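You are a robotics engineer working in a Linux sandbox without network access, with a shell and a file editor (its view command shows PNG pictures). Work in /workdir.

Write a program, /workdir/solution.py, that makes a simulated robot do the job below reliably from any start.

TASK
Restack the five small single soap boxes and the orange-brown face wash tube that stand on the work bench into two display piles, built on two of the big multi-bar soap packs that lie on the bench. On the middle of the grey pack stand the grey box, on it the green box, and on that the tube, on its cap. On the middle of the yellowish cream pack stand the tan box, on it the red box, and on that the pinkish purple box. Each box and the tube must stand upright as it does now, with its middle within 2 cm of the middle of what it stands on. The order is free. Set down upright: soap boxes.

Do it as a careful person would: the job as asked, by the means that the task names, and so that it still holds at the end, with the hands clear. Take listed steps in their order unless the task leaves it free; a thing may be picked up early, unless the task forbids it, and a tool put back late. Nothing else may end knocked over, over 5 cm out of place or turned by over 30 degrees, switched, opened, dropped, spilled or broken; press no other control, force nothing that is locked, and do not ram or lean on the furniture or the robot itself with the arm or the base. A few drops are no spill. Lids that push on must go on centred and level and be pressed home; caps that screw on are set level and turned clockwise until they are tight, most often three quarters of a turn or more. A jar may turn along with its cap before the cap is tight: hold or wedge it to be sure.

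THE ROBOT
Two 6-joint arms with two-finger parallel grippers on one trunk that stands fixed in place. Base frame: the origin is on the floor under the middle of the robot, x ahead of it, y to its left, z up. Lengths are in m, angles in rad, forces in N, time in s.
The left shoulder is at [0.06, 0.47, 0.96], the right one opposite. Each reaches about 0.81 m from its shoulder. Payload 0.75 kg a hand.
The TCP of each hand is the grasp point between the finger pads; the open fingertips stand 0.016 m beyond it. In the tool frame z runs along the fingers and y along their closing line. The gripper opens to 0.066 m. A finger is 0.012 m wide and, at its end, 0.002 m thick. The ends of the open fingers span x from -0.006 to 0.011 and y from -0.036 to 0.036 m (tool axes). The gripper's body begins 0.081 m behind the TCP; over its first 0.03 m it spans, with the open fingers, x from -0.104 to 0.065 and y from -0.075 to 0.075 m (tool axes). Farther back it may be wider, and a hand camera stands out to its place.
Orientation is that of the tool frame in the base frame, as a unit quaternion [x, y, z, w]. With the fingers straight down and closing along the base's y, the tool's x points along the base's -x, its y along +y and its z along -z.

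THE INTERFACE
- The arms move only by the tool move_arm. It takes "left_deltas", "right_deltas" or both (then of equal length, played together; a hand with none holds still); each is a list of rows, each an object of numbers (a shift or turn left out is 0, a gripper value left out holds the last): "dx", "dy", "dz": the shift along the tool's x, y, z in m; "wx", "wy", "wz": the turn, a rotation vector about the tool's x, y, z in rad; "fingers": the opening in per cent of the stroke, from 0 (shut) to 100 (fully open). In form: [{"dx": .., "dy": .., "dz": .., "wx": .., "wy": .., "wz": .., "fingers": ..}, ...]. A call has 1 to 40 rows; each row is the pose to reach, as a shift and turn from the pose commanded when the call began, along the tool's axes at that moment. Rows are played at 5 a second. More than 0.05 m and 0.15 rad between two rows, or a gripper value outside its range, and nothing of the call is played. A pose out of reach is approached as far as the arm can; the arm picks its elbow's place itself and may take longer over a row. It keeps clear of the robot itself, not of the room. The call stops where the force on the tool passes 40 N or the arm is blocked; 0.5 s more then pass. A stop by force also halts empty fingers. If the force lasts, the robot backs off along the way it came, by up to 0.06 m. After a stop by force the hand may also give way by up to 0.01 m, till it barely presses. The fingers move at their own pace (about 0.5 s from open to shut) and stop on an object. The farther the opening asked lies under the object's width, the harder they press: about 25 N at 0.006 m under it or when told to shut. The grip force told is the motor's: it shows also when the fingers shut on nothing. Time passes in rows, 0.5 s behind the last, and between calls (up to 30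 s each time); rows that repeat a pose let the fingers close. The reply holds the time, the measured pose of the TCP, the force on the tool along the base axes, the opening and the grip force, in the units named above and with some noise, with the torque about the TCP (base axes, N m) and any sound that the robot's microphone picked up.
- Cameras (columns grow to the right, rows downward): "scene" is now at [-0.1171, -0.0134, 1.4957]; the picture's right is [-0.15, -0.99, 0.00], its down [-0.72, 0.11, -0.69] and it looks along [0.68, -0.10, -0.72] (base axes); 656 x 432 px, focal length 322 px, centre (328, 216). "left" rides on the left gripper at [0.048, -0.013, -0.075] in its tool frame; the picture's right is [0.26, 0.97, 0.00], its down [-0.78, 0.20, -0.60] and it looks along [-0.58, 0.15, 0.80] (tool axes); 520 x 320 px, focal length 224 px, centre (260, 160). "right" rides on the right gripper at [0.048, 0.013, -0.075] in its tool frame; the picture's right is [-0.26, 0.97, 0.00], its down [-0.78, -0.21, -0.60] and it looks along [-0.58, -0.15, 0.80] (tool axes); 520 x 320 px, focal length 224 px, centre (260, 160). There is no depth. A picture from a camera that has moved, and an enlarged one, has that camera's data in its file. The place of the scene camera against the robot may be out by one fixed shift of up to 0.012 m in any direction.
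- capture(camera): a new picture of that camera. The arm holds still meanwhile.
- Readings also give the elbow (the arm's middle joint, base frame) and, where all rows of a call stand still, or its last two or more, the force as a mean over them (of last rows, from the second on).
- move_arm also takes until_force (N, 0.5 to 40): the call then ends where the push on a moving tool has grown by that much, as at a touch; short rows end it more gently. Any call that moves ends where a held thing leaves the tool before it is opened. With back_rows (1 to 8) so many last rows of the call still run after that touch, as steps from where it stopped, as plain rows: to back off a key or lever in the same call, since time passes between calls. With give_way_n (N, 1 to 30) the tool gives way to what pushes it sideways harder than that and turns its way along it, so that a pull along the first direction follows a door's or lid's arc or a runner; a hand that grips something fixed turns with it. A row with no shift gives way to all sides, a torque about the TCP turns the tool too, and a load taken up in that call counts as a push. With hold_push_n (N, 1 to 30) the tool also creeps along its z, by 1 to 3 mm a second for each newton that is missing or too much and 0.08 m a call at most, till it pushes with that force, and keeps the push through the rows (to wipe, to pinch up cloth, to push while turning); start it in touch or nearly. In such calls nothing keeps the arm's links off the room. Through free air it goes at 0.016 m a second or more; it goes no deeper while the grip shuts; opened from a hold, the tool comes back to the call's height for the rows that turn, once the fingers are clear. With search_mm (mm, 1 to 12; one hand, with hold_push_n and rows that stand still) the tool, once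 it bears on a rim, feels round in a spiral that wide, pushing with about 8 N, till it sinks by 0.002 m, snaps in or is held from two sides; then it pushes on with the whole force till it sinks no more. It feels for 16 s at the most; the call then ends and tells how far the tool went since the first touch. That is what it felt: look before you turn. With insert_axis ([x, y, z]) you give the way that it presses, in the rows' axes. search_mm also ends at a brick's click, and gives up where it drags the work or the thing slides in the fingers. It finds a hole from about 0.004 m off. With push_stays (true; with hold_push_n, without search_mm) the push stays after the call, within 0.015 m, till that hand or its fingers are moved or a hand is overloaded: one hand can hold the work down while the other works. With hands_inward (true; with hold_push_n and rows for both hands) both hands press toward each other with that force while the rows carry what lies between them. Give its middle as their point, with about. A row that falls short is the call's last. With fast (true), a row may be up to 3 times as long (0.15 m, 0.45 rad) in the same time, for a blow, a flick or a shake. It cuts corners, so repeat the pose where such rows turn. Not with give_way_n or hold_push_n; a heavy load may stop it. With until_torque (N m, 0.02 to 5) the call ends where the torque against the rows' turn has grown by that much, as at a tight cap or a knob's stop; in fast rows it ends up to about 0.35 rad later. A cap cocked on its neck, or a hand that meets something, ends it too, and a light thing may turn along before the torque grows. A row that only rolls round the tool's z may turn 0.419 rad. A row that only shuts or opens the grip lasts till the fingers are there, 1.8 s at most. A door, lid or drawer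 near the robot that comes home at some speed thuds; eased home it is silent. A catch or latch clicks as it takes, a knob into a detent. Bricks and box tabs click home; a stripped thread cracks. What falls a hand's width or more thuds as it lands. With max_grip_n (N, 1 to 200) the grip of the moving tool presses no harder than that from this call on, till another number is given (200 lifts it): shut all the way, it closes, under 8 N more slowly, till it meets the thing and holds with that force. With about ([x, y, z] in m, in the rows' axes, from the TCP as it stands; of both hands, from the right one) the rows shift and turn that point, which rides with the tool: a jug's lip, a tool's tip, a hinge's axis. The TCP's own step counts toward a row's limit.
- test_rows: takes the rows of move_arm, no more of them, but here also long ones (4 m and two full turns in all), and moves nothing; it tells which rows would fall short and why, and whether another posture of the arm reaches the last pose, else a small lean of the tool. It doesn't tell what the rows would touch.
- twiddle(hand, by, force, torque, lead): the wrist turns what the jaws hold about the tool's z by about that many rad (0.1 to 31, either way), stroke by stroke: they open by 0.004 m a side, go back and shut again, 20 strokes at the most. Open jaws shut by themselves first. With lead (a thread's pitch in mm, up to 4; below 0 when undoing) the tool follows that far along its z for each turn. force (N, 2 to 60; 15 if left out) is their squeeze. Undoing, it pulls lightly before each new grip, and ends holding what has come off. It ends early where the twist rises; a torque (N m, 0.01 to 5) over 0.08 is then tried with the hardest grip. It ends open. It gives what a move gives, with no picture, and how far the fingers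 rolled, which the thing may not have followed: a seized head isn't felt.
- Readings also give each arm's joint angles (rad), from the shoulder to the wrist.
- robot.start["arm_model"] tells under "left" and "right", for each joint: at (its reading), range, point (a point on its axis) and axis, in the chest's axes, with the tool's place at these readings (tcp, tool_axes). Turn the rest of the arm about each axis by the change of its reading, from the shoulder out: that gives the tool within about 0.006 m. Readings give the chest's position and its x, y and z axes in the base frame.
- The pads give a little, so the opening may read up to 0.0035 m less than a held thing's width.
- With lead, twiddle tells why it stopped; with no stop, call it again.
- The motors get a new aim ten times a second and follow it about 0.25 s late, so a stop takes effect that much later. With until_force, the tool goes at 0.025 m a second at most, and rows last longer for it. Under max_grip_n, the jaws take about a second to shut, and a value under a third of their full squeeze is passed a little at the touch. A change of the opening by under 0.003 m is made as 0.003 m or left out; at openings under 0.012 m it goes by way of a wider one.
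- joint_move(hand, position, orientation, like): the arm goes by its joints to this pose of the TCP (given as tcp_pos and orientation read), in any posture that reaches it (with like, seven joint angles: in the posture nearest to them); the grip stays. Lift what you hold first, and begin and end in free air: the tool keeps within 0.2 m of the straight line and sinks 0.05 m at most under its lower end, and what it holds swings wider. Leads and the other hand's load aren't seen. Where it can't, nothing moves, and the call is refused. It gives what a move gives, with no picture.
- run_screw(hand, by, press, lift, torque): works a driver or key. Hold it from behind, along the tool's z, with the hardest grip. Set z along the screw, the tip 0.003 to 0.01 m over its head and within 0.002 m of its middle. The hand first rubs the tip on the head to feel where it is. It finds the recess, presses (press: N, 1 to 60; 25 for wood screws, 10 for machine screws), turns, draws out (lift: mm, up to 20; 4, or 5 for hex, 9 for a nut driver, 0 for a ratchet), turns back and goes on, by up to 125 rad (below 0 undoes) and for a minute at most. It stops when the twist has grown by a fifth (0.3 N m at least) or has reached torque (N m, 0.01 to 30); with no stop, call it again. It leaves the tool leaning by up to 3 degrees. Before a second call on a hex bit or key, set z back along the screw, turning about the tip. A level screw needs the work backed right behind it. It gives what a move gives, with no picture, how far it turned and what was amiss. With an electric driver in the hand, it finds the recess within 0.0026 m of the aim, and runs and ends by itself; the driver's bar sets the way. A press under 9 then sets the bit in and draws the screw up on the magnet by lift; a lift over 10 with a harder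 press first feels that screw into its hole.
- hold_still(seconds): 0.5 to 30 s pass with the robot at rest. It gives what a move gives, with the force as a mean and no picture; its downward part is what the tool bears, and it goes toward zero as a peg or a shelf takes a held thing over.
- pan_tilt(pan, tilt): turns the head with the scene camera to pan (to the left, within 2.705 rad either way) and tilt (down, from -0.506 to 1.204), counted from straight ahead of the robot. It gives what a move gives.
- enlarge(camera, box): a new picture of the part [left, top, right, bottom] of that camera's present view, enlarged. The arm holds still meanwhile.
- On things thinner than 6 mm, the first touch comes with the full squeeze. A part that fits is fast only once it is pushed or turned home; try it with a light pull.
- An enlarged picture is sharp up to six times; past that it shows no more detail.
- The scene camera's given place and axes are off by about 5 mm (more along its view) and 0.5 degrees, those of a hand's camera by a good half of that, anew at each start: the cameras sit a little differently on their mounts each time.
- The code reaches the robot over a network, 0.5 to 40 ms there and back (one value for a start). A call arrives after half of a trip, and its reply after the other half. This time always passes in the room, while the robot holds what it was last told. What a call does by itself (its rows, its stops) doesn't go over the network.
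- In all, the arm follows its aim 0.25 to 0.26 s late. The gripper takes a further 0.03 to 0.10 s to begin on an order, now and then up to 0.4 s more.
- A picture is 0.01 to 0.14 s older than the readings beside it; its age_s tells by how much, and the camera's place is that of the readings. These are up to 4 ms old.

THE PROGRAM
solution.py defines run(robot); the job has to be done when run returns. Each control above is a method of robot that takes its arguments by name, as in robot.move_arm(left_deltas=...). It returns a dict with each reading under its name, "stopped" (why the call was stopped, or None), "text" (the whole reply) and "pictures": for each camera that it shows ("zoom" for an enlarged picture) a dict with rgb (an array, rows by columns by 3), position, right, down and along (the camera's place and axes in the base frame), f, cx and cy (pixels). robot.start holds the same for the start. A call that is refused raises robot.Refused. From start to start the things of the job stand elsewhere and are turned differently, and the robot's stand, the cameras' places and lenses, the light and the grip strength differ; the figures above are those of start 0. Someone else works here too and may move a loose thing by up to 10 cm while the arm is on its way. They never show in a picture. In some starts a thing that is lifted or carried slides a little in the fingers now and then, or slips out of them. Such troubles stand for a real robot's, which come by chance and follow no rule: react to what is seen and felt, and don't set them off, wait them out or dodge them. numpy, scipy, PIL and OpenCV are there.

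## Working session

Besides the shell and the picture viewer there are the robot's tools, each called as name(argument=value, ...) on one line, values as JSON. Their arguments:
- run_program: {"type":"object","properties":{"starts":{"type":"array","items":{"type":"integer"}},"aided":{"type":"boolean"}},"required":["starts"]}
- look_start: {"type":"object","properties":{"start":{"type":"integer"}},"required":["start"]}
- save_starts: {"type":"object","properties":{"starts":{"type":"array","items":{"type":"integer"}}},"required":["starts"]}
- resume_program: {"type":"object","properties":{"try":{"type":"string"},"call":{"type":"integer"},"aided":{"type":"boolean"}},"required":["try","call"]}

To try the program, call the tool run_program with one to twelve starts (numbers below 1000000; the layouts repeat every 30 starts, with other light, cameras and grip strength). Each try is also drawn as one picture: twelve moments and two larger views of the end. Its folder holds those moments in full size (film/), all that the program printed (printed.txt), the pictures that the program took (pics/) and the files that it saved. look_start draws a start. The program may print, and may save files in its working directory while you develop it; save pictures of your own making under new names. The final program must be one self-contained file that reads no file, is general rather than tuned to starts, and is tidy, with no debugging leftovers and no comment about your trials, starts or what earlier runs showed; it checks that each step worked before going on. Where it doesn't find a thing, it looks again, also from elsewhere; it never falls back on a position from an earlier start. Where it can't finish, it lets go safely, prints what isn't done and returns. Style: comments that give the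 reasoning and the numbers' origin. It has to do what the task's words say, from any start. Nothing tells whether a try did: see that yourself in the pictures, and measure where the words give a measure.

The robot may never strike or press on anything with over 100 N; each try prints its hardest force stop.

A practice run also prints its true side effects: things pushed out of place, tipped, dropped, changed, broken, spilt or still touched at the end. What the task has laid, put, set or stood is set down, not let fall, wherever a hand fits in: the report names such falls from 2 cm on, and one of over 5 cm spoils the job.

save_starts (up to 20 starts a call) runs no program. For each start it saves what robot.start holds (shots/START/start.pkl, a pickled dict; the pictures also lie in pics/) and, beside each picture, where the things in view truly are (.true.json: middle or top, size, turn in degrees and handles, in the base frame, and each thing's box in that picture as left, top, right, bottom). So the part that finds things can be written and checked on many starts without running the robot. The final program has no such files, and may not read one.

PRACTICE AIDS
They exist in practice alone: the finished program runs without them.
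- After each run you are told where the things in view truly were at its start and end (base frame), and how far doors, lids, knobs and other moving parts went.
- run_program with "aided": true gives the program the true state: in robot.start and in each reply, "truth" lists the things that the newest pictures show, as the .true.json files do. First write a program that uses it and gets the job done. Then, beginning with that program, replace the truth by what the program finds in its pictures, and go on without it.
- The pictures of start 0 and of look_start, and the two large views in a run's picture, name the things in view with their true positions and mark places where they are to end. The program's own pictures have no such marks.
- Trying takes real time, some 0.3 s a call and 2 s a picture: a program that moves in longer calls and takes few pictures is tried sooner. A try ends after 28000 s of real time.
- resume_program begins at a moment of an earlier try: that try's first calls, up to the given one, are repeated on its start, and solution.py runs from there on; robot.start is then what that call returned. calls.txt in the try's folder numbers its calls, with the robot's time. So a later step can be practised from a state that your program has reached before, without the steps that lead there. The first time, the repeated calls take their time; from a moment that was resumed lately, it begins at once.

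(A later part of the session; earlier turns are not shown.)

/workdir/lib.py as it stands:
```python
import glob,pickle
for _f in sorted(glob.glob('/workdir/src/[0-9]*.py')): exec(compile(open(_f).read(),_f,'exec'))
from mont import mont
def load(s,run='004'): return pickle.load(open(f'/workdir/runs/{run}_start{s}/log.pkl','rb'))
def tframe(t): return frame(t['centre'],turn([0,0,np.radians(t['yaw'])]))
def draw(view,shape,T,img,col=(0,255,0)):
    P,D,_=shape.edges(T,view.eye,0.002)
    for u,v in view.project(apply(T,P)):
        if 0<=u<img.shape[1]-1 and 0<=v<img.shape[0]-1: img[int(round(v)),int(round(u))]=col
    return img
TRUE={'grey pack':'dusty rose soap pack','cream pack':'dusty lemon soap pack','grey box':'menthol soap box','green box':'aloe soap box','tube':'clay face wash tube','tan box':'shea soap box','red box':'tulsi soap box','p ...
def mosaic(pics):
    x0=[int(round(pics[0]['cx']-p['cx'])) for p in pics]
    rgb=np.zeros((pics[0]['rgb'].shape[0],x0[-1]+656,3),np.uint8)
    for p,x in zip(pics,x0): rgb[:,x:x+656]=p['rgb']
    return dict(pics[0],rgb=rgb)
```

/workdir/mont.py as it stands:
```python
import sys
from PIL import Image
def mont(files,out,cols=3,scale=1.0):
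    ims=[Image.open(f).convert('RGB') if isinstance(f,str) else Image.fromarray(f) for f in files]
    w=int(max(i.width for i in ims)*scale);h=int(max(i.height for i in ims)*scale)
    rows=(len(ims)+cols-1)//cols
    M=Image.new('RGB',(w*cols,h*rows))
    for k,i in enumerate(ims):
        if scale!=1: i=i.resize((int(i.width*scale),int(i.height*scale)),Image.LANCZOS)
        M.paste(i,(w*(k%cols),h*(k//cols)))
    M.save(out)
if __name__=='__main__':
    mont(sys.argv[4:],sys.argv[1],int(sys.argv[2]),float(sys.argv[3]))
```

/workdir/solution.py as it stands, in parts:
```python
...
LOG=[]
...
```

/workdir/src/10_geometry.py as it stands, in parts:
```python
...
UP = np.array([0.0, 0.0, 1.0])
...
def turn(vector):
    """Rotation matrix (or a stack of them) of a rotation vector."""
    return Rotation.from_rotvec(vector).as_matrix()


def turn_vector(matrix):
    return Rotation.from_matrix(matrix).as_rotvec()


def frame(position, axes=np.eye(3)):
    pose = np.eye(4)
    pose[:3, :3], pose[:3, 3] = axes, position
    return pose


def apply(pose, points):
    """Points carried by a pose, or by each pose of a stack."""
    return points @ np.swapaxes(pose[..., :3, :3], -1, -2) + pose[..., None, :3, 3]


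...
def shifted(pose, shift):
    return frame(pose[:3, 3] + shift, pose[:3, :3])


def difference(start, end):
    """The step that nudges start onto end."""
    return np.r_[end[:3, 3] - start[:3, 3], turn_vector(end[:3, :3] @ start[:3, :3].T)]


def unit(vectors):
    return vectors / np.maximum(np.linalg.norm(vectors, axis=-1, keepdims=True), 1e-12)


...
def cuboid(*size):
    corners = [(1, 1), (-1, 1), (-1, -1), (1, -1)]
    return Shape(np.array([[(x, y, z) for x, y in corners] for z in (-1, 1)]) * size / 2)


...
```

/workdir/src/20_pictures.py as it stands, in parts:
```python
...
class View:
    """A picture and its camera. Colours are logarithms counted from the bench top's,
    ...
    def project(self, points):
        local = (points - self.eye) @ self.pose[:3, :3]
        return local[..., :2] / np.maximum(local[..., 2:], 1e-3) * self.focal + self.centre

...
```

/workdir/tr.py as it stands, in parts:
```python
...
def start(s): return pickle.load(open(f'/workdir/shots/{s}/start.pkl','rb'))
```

```bash
cd /workdir; cat > src/40_arm.py <<'E'
# ---------------------------------------------------------------- the arms

def tool_axes(heading, lean):
    """Fingers leaning from straight down toward the heading, and closing level."""
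    return turn(heading * UP) @ turn([0, np.pi - lean, 0])


class Links:
    """An arm's kinematics, from the model that the robot gives of itself."""

    def __init__(self, model, chest):
        points = np.array(model["point"])
        self.shoulder = points[1] + chest
        self.upper = np.linalg.norm(points[3] - points[1])
        self.fore = np.linalg.norm(points[5] - points[3])
        self.hand = np.linalg.norm(model["tcp"] - points[5])
        # The upper arm is cranked: it leans forward by this much when its joint reads zero.
        self.crank = np.arccos(unit(points[3] - points[1])[2]) * np.sign(
            np.cross(UP, points[3] - points[1]) @ model["axis"][1]) - model["at"][1]
        self.low, self.high = np.delete(model["range"], 2, axis=0).T

    def solve(self, poses):
        """Joint angles (elbow up, wrist bent down), elbow and wrist for a stack of tool poses."""
        wrist = poses[..., :3, 3] - self.hand * poses[..., :3, 2]
        x, y, z = np.moveaxis(wrist - self.shoulder, -1, 0)
        swing, stretch = np.arctan2(y, x), np.sqrt(x * x + y * y + z * z)
        bend = np.arccos(np.clip((stretch ** 2 - self.upper ** 2 - self.fore ** 2)
                                 / (2 * self.upper * self.fore), -1, 1))
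        lift = np.arctan2(np.hypot(x, y), z) - np.arctan2(self.fore * np.sin(bend),
                                                          self.upper + self.fore * np.cos(bend))
        swung = turn(swing[..., None] * UP)
        elbow = self.shoulder + self.upper * (swung @ turn(lift[..., None] * [0, 1, 0]))[..., 2]
        local = np.swapaxes(swung @ turn((lift + bend)[..., None] * [0, 1, 0]), -1, -2) @ poses[..., :3, :3]
        angles = np.stack([swing, lift - self.crank, bend + self.crank,
                           np.arctan2(local[..., 1, 2], local[..., 0, 2]),
                           np.arccos(np.clip(local[..., 2, 2], -1, 1)),
                           np.arctan2(local[..., 2, 1], -local[..., 2, 0])], -1)
        return angles, elbow, wrist

    def forward(self, angles):
        swing, lift, bend, roll, pitch, spin = angles
        upper = turn(swing * UP) @ turn([0, lift + self.crank, 0])
        fore = upper @ turn([0, bend - self.crank, 0])
        axes = fore @ turn(roll * UP) @ turn([0, pitch, 0]) @ turn(spin * UP)
        return frame(self.shoulder + self.upper * upper[:, 2] + self.fore * fore[:, 2]
                     + self.hand * axes[:, 2], axes)


E
cat > exp2.py <<'E'
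import pickle
def run(robot):
    st=dict(robot.start);LOG=[]
    def rec(tag,r,**k):
        st.update({a:v for a,v in r.items() if a!='pictures'});LOG.append((tag,dict(r),dict(st,pictures=None,**k)));return r
    def read(h): return frame(st[h+'_tcp_pos'],Rotation.from_quat(st[h+'_orientation']).as_matrix())
    aim={h:read(h) for h in('left','right')}
    def go(h,T,tag='mv',speed=0.03,**kw):
        d=np.r_[(T[:3,3]-aim[h][:3,3])@aim[h][:3,:3],turn_vector(aim[h][:3,:3].T@T[:3,:3])]
        n=int(max(np.linalg.norm(d[:3])/speed,np.linalg.norm(d[3:])/.12))+1
        rows=[dict(zip(['dx','dy','dz','wx','wy','wz'],map(float,d*(i+1)/n)),**kw) for i in range(n)]
        old=aim[h];aim[h]=T
        return rec(tag,robot.move_arm(**{h+'_deltas':rows}),aim=T,old=old,hand=h)
    go('right',frame([.26,-.47,1.16],tool_axes(0,0)))
    rec('pt',robot.pan_tilt(pan=0.0,tilt=0.7));c=rec('cap',robot.capture(camera='scene'))['pictures']['scene'];v=View(c)
    for hd,ln,p,f in[(0,0,[.3,.1,1.12],100),(-np.pi/2,0,[.3,.05,1.12],100),(-np.pi/2,1.0,[.35,.05,1.10],100),(-.2,0.6,[.38,.1,1.12],55)]:
        go('left',frame(p,tool_axes(hd,ln)),fingers=f)
        u,w=v.project(apply(read('left'),np.array([[0,0,-.08]]))[0])
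        rec('grip',robot.enlarge(camera='scene',box=[int(u-110),int(w-72),int(u+110),int(w+72)]))
    rng=np.random.default_rng(0)
    for p,hd,ln in[([.45,.15,1.08],-1.57,.5),([.55,.12,1.1],-.7,.8),([.6,.05,1.09],-.7,1.1)]:
        T0=frame(p,tool_axes(hd,ln));go('left',T0)
        for k in range(14):
            T=shifted(T0,rng.normal(size=3)*(0.012 if k<7 else 0.003));go('left',T,'jit',0.015)
            if k in(3,10):
                rec('hold',robot.hold_still(seconds=1.0),aim=T,old=T,hand='left');rec('hold',robot.hold_still(seconds=3.0),aim=T,old=T,hand='left')
    pickle.dump((LOG,robot.start['arm_model']),open('log.pkl','wb'))
E
cat src/10_geometry.py src/20_pictures.py src/40_arm.py exp2.py > solution.py
```

```text
(no output)
```

run_program(starts=[4,6], aided=true)

```text
start 4: the program ran to its end; ended at 87 s after 68 calls; force stops 0; side effects: none; picture: runs/005_start4/film.png
truly, at the start (base frame, m): menthol soap box middle [0.386, 0.065, 0.882], turned 90.0 degrees; dusty rose soap pack middle [0.505, 0.027, 0.879], turned -88.0 degrees; shea soap box middle [0.424, -0.087, 0.882], turned 90.0 degrees; dusty lemon soap pack middle [0.541, -0.184, 0.878], turned -107.0 degrees; aloe soap box middle [0.437, 0.328, 0.882], turned 90.0 degrees; tulsi soap box middle [0.428, -0.288, 0.882], turned 90.0 degrees; honey soap box middle [0.498, -0.336, 0.882], turned 90.0 degrees; clay face wash tube middle [0.564, 0.428, 0.935], turned -179.0 degrees
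truly, at the end (base frame, m): menthol soap box middle [0.386, 0.065, 0.882], turned 90.0 degrees; dusty rose soap pack middle [0.505, 0.027, 0.879], turned -88.0 degrees; shea soap box middle [0.424, -0.087, 0.882], turned 90.0 degrees; dusty lemon soap pack middle [0.541, -0.184, 0.878], turned -107.0 degrees; aloe soap box middle [0.437, 0.328, 0.882], turned 90.0 degrees; tulsi soap box middle [0.428, -0.288, 0.882], turned 90.0 degrees; honey soap box middle [0.498, -0.336, 0.882], turned 90.0 degrees; clay face wash tube middle [0.564, 0.428, 0.935], turned -179.0 degrees; dusty aqua soap pack middle [0.72, 0.0, 0.878], turned 90.0 degrees; sticky herbal soap pack middle [0.73, -0.13, 0.878], turned 90.0 degrees; wad of shrink film middle [0.849, 0.303, 0.855], its own corners [[0.833, 0.292, 0.85], [0.868, 0.334, 0.858], [0.877, 0.312, 0.859], [0.825, 0.272, 0.852]], 24% lying open; spare floral cloth middle [0.965, 0.104, 0.854], its own corners [[1.078, -0.001, 0.855], [1.067, 0.211, 0.856], [0.867, 0.204, 0.853], [0.879, -0.009, 0.853]], 100% lying open; kitchen scale tare button middle [0.914, -0.175, 0.869], slid to -0.0 (shut 0.0, open 0.002); shelf care card middle [0.67, -0.32, 0.85], turned -90.0 degrees; spray bottle middle [0.94, 0.3, 0.985], turned 160.0 degrees; spray bottle trigger middle [0.974, 0.288, 1.075], turned to -0.0 degrees (shut 0.0, open 20.0)
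truly, parts that move: spray bottle trigger turns from 0 (shut) to 20 (open) degrees: -0 at the start, -0 to -0 on the way, -0 at the end; kitchen scale tare button slides from 0 (shut) to 2 (open) mm: -0 at the start, -0 to -0 on the way, -0 at the end

start 6: the program ran to its end; ended at 87 s after 68 calls; force stops 0; side effects: none; picture: runs/005_start6/film.png
truly, at the start (base frame, m): menthol soap box middle [0.346, 0.163, 0.882], turned 90.0 degrees; dusty rose soap pack middle [0.54, 0.15, 0.879], turned 142.0 degrees; shea soap box middle [0.354, -0.096, 0.882], turned 90.0 degrees; dusty lemon soap pack middle [0.465, -0.083, 0.878], turned -35.0 degrees; aloe soap box middle [0.43, 0.189, 0.882], turned 90.0 degrees; tulsi soap box middle [0.365, -0.331, 0.882], turned 90.0 degrees; honey soap box middle [0.457, -0.426, 0.882], turned 90.0 degrees; clay face wash tube middle [0.513, 0.37, 0.935], turned -134.0 degrees; shelf care card middle [0.62, -0.32, 0.85], turned -90.0 degrees; sticky herbal soap pack middle [0.68, -0.13, 0.878], turned 90.0 degrees
truly, at the end (base frame, m): menthol soap box middle [0.346, 0.163, 0.882], turned 90.0 degrees; dusty rose soap pack middle [0.54, 0.15, 0.879], turned 142.0 degrees; shea soap box middle [0.354, -0.096, 0.882], turned 90.0 degrees; dusty lemon soap pack middle [0.465, -0.083, 0.878], turned -35.0 degrees; aloe soap box middle [0.43, 0.189, 0.882], turned 90.0 degrees; tulsi soap box middle [0.365, -0.331, 0.882], turned 90.0 degrees; honey soap box middle [0.457, -0.426, 0.882], turned 90.0 degrees; clay face wash tube middle [0.513, 0.37, 0.935], turned -134.0 degrees; dusty aqua soap pack middle [0.67, 0.0, 0.878], turned 90.0 degrees; sticky herbal soap pack middle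 [0.68, -0.13, 0.878], turned 90.0 degrees; spare floral cloth middle [0.915, 0.104, 0.854], its own corners [[1.028, -0.002, 0.855], [1.017, 0.21, 0.856], [0.817, 0.204, 0.853], [0.829, -0.009, 0.853]], 100% lying open; wad of shrink film middle [0.8, 0.303, 0.855], its own corners [[0.783, 0.291, 0.85], [0.818, 0.334, 0.858], [0.827, 0.312, 0.859], [0.775, 0.272, 0.852]], 24% lying open; kitchen scale tare button middle [0.864, -0.175, 0.869], slid to -0.0 (shut 0.0, open 0.002); spray bottle trigger middle [0.924, 0.287, 1.075], turned to -0.0 degrees (shut 0.0, open 20.0); spray bottle middle [0.89, 0.3, 0.985], turned 160.0 degrees; shelf care card middle [0.62, -0.32, 0.85], turned -90.0 degrees
truly, parts that move: spray bottle trigger turns from 0 (shut) to 20 (open) degrees: -0 at the start, -0 to -0 on the way, -0 at the end; kitchen scale tare button slides from 0 (shut) to 2 (open) mm: -0 at the start, -0 to -0 on the way, -0 at the end
```

```bash
cd /workdir; export OMP_NUM_THREADS=1 OPENBLAS_NUM_THREADS=1; cat > t9.py <<'E'
from lib import *
np.set_printoptions(suppress=True,linewidth=200,precision=1)
CAM=pickle.load(open('cam2.pkl','rb'));ims=[]
for s in[4,6]:
    L,M=load(s,'005');K=Links(M['left'],np.array([0,0,.96]))
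    if s==4:print(K.upper,K.fore,K.hand,K.crank,K.low,K.high)
    prev=None
    for tag,r,st in L:
        H=frame(st['left_tcp_pos'],Rotation.from_quat(st['left_orientation']).as_matrix())
        q=K.solve(H)[0]
        if tag in('jit','hold','mv') and st['hand']=='left':
            qa=K.solve(st['aim'])[0]
            if s==4 or tag=='hold':print(tag.ljust(4),'cmd',((qa-K.solve(st['old'])[0])*1e3).round().astype(int)[:5],'lag',((qa-q)*1e3).round().astype(int),'mm',(st['aim']-H)[:3,3]*1e3,np.array(st['left_ft_force']).round().astype(int))
        if tag=='grip' and s==4:
            pic=r['pictures']['zoom'];v=View(pic,white=0);img=pic['rgb'].copy();img=(255*(img/255.)**.55).astype(np.uint8)
            v.pose=shifted(v.pose,np.array([-3.7,3.5,2.8])*1e-3)
            w=st['left_grip_width']/2
            for lo,hi,col in[((-.03,-.075,-.111),(.03,.075,-.081),(0,255,0)),((-.104,-.025,-.16),(-.05,.025,-.10),(255,0,0)),((.035,-.025,-.09),(.065,0,-.06),(255,255,0)),((-.006,w,-.02),(.011,w+.003,.016),(0,255,255)),((-.015,-w-.035,-.081),(.02,-w,-.05),(255,0,255))]:
                lo,hi=np.array(lo),np.array(hi);draw(v,cuboid(*(hi-lo)),H@frame((lo+hi)/2),img,col)
            ims.append(img)
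    print(np.abs(np.abs(q)-np.abs(np.delete(st['left_joint angles'],2))).max()*1e3,difference(H,K.forward(q))*1e3)
mont(ims,'pics/a.png',2,1.4)
E
python3 t9.py
```

```text
0.30581643186722324 0.3000186327547007 0.19971987883032577 0.1960749664729406 [-3.1 -1.8  0.  -3.1 -1.8 -3.1] [3.1 1.2 3.1 3.1 2.2 3.1]
mv   cmd [ 59  17 -64  -1  34] lag [ 7 13 -9 -4 -2  6] mm [ 4.  -1.5 -3.2] [-12  19 -15]
mv   cmd [ -56  292 -500    0  208] lag [ -3  -3  17   2 -12   9] mm [-0.5 -1.5 -2.9] [-11  18 -13]
mv   cmd [  336  -542  1232  -953 -1216] lag [  0 -21  11 -16 -13   9] mm [-1.7  1.3  8.7] [ 14 -13   3]
mv   cmd [-313   72 -353 1400  402] lag [ -2  16 -13   7   6  -4] mm [ 1.8 -2.8 -2.7] [ -8  16 -10]
mv   cmd [ 507  155 -124 -881  122] lag [ -2  10 -12   5   1   1] mm [ 2.3 -1.5 -1.3] [-19   9  -9]
jit  cmd [ -1  12 -44   2  28] lag [ -5  13 -20   9   7 -10] mm [ 2.1 -2.1 -0.5] [-18   9 -11]
jit  cmd [-10   7   0   2 -11] lag [ -8  11 -12  12  -5  -7] mm [ 2.1 -3.3 -2.3] [-14   8  -6]
jit  cmd [ 49  11  27 -14 -13] lag [-2  8  6  8 -4 -2] mm [ 0.7 -0.  -6.4] [ 4 -2  7]
jit  cmd [-70 -66  69  16 -33] lag [-11 -28   2  15  -2 -14] mm [-4.9 -0.4 11.7] [ 21 -11   6]
hold cmd [0 0 0 0 0] lag [-11 -27   2  14  -6 -12] mm [-4.1 -0.7 11.8] [ 20 -11   7]
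hold cmd [0 0 0 0 0] lag [-10 -24  -3  12  -2 -12] mm [-3.6 -0.8 11.7] [16 -8  5]
jit  cmd [ -6 -52 127  -5 -71] lag [ -8 -27  12   6 -11  -1] mm [-4.1 -0.3  9. ] [18 -9  7]
jit  cmd [  15   70 -140    3   69] lag [ -2  12 -13  11   0  -8] mm [ 3.  -1.  -2.4] [-17  10 -10]
jit  cmd [ 52  10 -23 -11  34] lag [ -3  11 -11   7  -2  -2] mm [ 2.5 -1.7 -2.4] [-18   8 -10]
jit  cmd [-29  26 -48   8   8] lag [-11  10 -12  14   0 -10] mm [ 0.2 -3.7 -2.2] [-19  11 -10]
jit  cmd [  3 -11  27  -2 -14] lag [ -7  -3  12  12 -10  -2] mm [-1.1 -0.7 -3.2] [ 8 -4  7]
jit  cmd [ -9 -14  12   2  -2] lag [-10 -17   6  14  -7  -9] mm [-3.3 -1.1  5.6] [17 -7  8]
jit  cmd [ 1 -3  8 -1 -4] lag [ -8 -21   8  11  -9  -6] mm [-2.9 -0.4  7.2] [18 -9  8]
hold cmd [0 0 0 0 0] lag [ -9 -20   4  14  -7  -6] mm [-2.7 -0.4  7.7] [17 -9  7]
hold cmd [0 0 0 0 0] lag [ -8 -17   0  14  -6  -6] mm [-1.9 -0.6  7.7] [15 -7  4]
jit  cmd [  8  14 -26  -1  14] lag [ -4  -2 -13  12  -1  -5] mm [ 1.4 -0.5  4.6] [-11   6 -10]
jit  cmd [ -6 -10  11   1  -3] lag [ -8 -13   2  13  -7  -7] mm [-1.8 -1.   5.4] [ 4 -1  0]
jit  cmd [  1  31 -54   1  21] lag [ -8  13 -15  14   1  -9] mm [ 1.9 -2.6 -2.8] [-18  11 -10]
mv   cmd [ -71    8   57  331 -605] lag [ -9  10  -8  23 -12 -15] mm [ 2.4 -3.5 -0.8] [-16  12  -9]
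jit  cmd [ 36  35 -65 -31  34] lag [ -3  11 -10  13  -3  -4] mm [ 2.8 -1.3 -1.7] [-20  12 -11]
jit  cmd [ -8 -78  51  10  25] lag [ -8 -29   9  18  -1 -12] mm [-5.9  1.1 13. ] [ 20 -12   6]
jit  cmd [ 26  84 -64 -26 -16] lag [ -3   9 -13  15  -7  -6] mm [ 3.5 -1.4  0.9] [-19  10  -8]
jit  cmd [-72 -86 120  64 -42] lag [ -7 -26   3  17  -5 -10] mm [-3.6  0.6 14.9] [ 19 -13   8]
hold cmd [0 0 0 0 0] lag [ -7 -25  -1  19  -3 -14] mm [-3.3  0.4 15.2] [ 20 -12   6]
hold cmd [0 0 0 0 0] lag [ -6 -23  -3  18  -3 -13] mm [-2.6  0.5 14.9] [ 16 -10   4]
jit  cmd [  8 -14  30  -9 -15] lag [  0 -28   6   9  -9  -2] mm [-1.8  3.2 14.8] [ 18 -14   6]
jit  cmd [  -4  118 -137    6   19] lag [ -6  13 -21  17   8 -11] mm [ 1.9 -2.8 -0.2] [-18  14  -9]
jit  cmd [-17 -34 -43  20  75] lag [-10 -24 -15  17   3 -11] mm [-3.9 -1.1 20.5] [ -3   4 -10]
jit  cmd [ 31 -32 122 -35 -87] lag [ -4 -30   4  10  -5  -4] mm [-3.6  1.5 17.2] [ 21 -15   7]
jit  cmd [ 13  15 -32 -11  18] lag [ -4 -15 -16  12   2  -6] mm [-0.5 -0.3 15.7] [-8  4 -9]
jit  cmd [-21 -29  44  18 -17] lag [-11 -33  10  18  -7 -14] mm [-6.1 -0.3 16. ] [ 22 -13   6]
jit  cmd [  8  37 -69  -5  32] lag [ -3   6 -23  11   8  -5] mm [ 1.9 -1.6  5.1] [-15   9 -10]
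hold cmd [0 0 0 0 0] lag [ -4   5 -18  11   4  -5] mm [ 1.5 -1.7  4.3] [-14   7  -9]
hold cmd [0 0 0 0 0] lag [ -6   5 -15  15   3  -8] mm [ 0.8 -2.2  3.1] [-13   7  -7]
jit  cmd [ -9 -24  46   6 -22] lag [-10 -20  11  17 -10 -14] mm [-4.3 -1.4  8.3] [ 17 -10   6]
jit  cmd [ 20  -5  15 -20  -8] lag [ -3 -24  10  12  -8  -5] mm [-2.9  1.6 10.9] [ 18 -12   7]
jit  cmd [-15   8   0  14 -10] lag [-10 -14   1  19  -3 -14] mm [-3.3 -1.6  8.1] [ 16 -10   7]
mv   cmd [ -48  194 -128   -9 -368] lag [ -8  14 -18  24 -15 -20] mm [ 1.9 -5.5  1.1] [-18  14  -6]
jit  cmd [ -7 -71  95   8 -24] lag [ -7 -33   6  25 -10 -17] mm [-4.4  0.7 20.4] [ 22 -15   4]
jit  cmd [  11  163 -321    7  158] lag [ -2  11 -15  22  -2 -13] mm [ 2.7 -1.1 -0.5] [-23  17  -9]
jit  cmd [  22 -149  339  -88 -185] lag [ -1 -35  11  13 -14  -5] mm [-2.6  3.  20.5] [ 22 -15   4]
jit  cmd [-32  18 -89  87  66] lag [ -5 -14 -19  19   5 -12] mm [-1.6 -1.3 17.1] [-8  6 -8]
hold cmd [0 0 0 0 0] lag [ -4 -13 -18  12   4  -7] mm [-1.5 -1.3 16.1] [-2  2 -6]
hold cmd [0 0 0 0 0] lag [ -4 -12 -15  15   4  -9] mm [-1.5 -1.  14.4] [-5  4 -7]
jit  cmd [ -3  66 -17  -4 -50] lag [ -4   8 -11   7  -6   0] mm [ 0.9 -3.1  0.5] [-18  14  -4]
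jit  cmd [  -2 -100   74   10   26] lag [ -5 -33  10  14  -1  -6] mm [-5.7  1.4 17.2] [ 21 -15   3]
jit  cmd [ -11  102 -166   31   63] lag [ -5   9 -11  16   0  -9] mm [ 0.3 -3.1 -0.9] [-20  17  -8]
jit  cmd [ 14 -37  91 -35 -53] lag [  3 -32  19   2 -14   6] mm [-2.3  4.6 15.4] [ 20 -17   5]
jit  cmd [  2 -18  42  -8 -24] lag [  2 -38  15   2 -12   6] mm [-3.   4.4 20.5] [ 22 -19   4]
jit  cmd [  6  27 -54  -7  27] lag [  2  -8 -14   4   5   3] mm [ 1.   1.5 11.5] [-14   8  -8]
jit  cmd [ -1  12 -32   6  20] lag [ 1  2 -6  9 -2 -2] mm [1.7 0.5 1.6] [-20  14  -8]
hold cmd [0 0 0 0 0] lag [ 1  2 -3 10 -4 -3] mm [1.6 0.5 0.4] [-16  14  -7]
hold cmd [0 0 0 0 0] lag [ 1  2 -2  6 -3  2] mm [ 1.3  0.6 -0. ] [-7  5 -2]
jit  cmd [  8 -13  24 -17 -10] lag [  3 -11   7   6  -6   3] mm [0.3 2.9 5.2] [ 13 -11   6]
jit  cmd [  0   1  10  -3 -10] lag [  2 -10   7   7  -7   1] mm [0.2 2.5 4.7] [ 12 -11   8]
jit  cmd [-13 -15  34  21 -20] lag [ -5 -26   8  14  -8  -8] mm [-3.7  0.5 15. ] [ 19 -14   5]
0.9591258139143577 [ 0. -0.  0. -0. -0. -0.]
hold cmd [0 0 0 0 0] lag [ -6 -26   2   6  -3  -3] mm [-3.7  0.  11.5] [ 19 -11   6]
hold cmd [0 0 0 0 0] lag [ -6 -24   1   6  -3  -3] mm [-3.3 -0.1 11.3] [16 -9  4]
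hold cmd [0 0 0 0 0] lag [ -6 -20   7   7  -7  -1] mm [-2.9 -0.1  7.3] [15 -8  6]
hold cmd [0 0 0 0 0] lag [ -5 -18   3   7  -5  -1] mm [-2.3 -0.3  7.4] [12 -6  4]
hold cmd [0 0 0 0 0] lag [ -5 -27   3  11  -6  -8] mm [-3.3  0.9 15.2] [ 18 -11   6]
hold cmd [0 0 0 0 0] lag [ -5 -25   1  11  -6  -8] mm [-3.   0.7 15. ] [15 -9  5]
hold cmd [0 0 0 0 0] lag [ -3   8 -13  11   3  -5] mm [ 1.7 -1.4  0.6] [-16  10  -8]
hold cmd [0 0 0 0 0] lag [ -3   9 -15  11   6  -4] mm [ 1.6 -1.6 -0.1] [-12   6  -6]
hold cmd [0 0 0 0 0] lag [ -5 -17  -3  10  -4  -9] mm [-2.9 -1.1 13.6] [-6  6 -7]
hold cmd [0 0 0 0 0] lag [ -5 -16  -3  12  -2  -8] mm [-2.9 -1.  12.4] [-1  1 -4]
hold cmd [0 0 0 0 0] lag [-1  7 -7  9  0 -5] mm [ 1.3 -0.9 -1. ] [-18  14  -7]
hold cmd [0 0 0 0 0] lag [-1  5 -4  8 -3 -5] mm [ 1.  -0.8 -1.4] [-13  10  -4]
3.0591106093471043 [-0.  0. -0. -0. -0.  0.]
```

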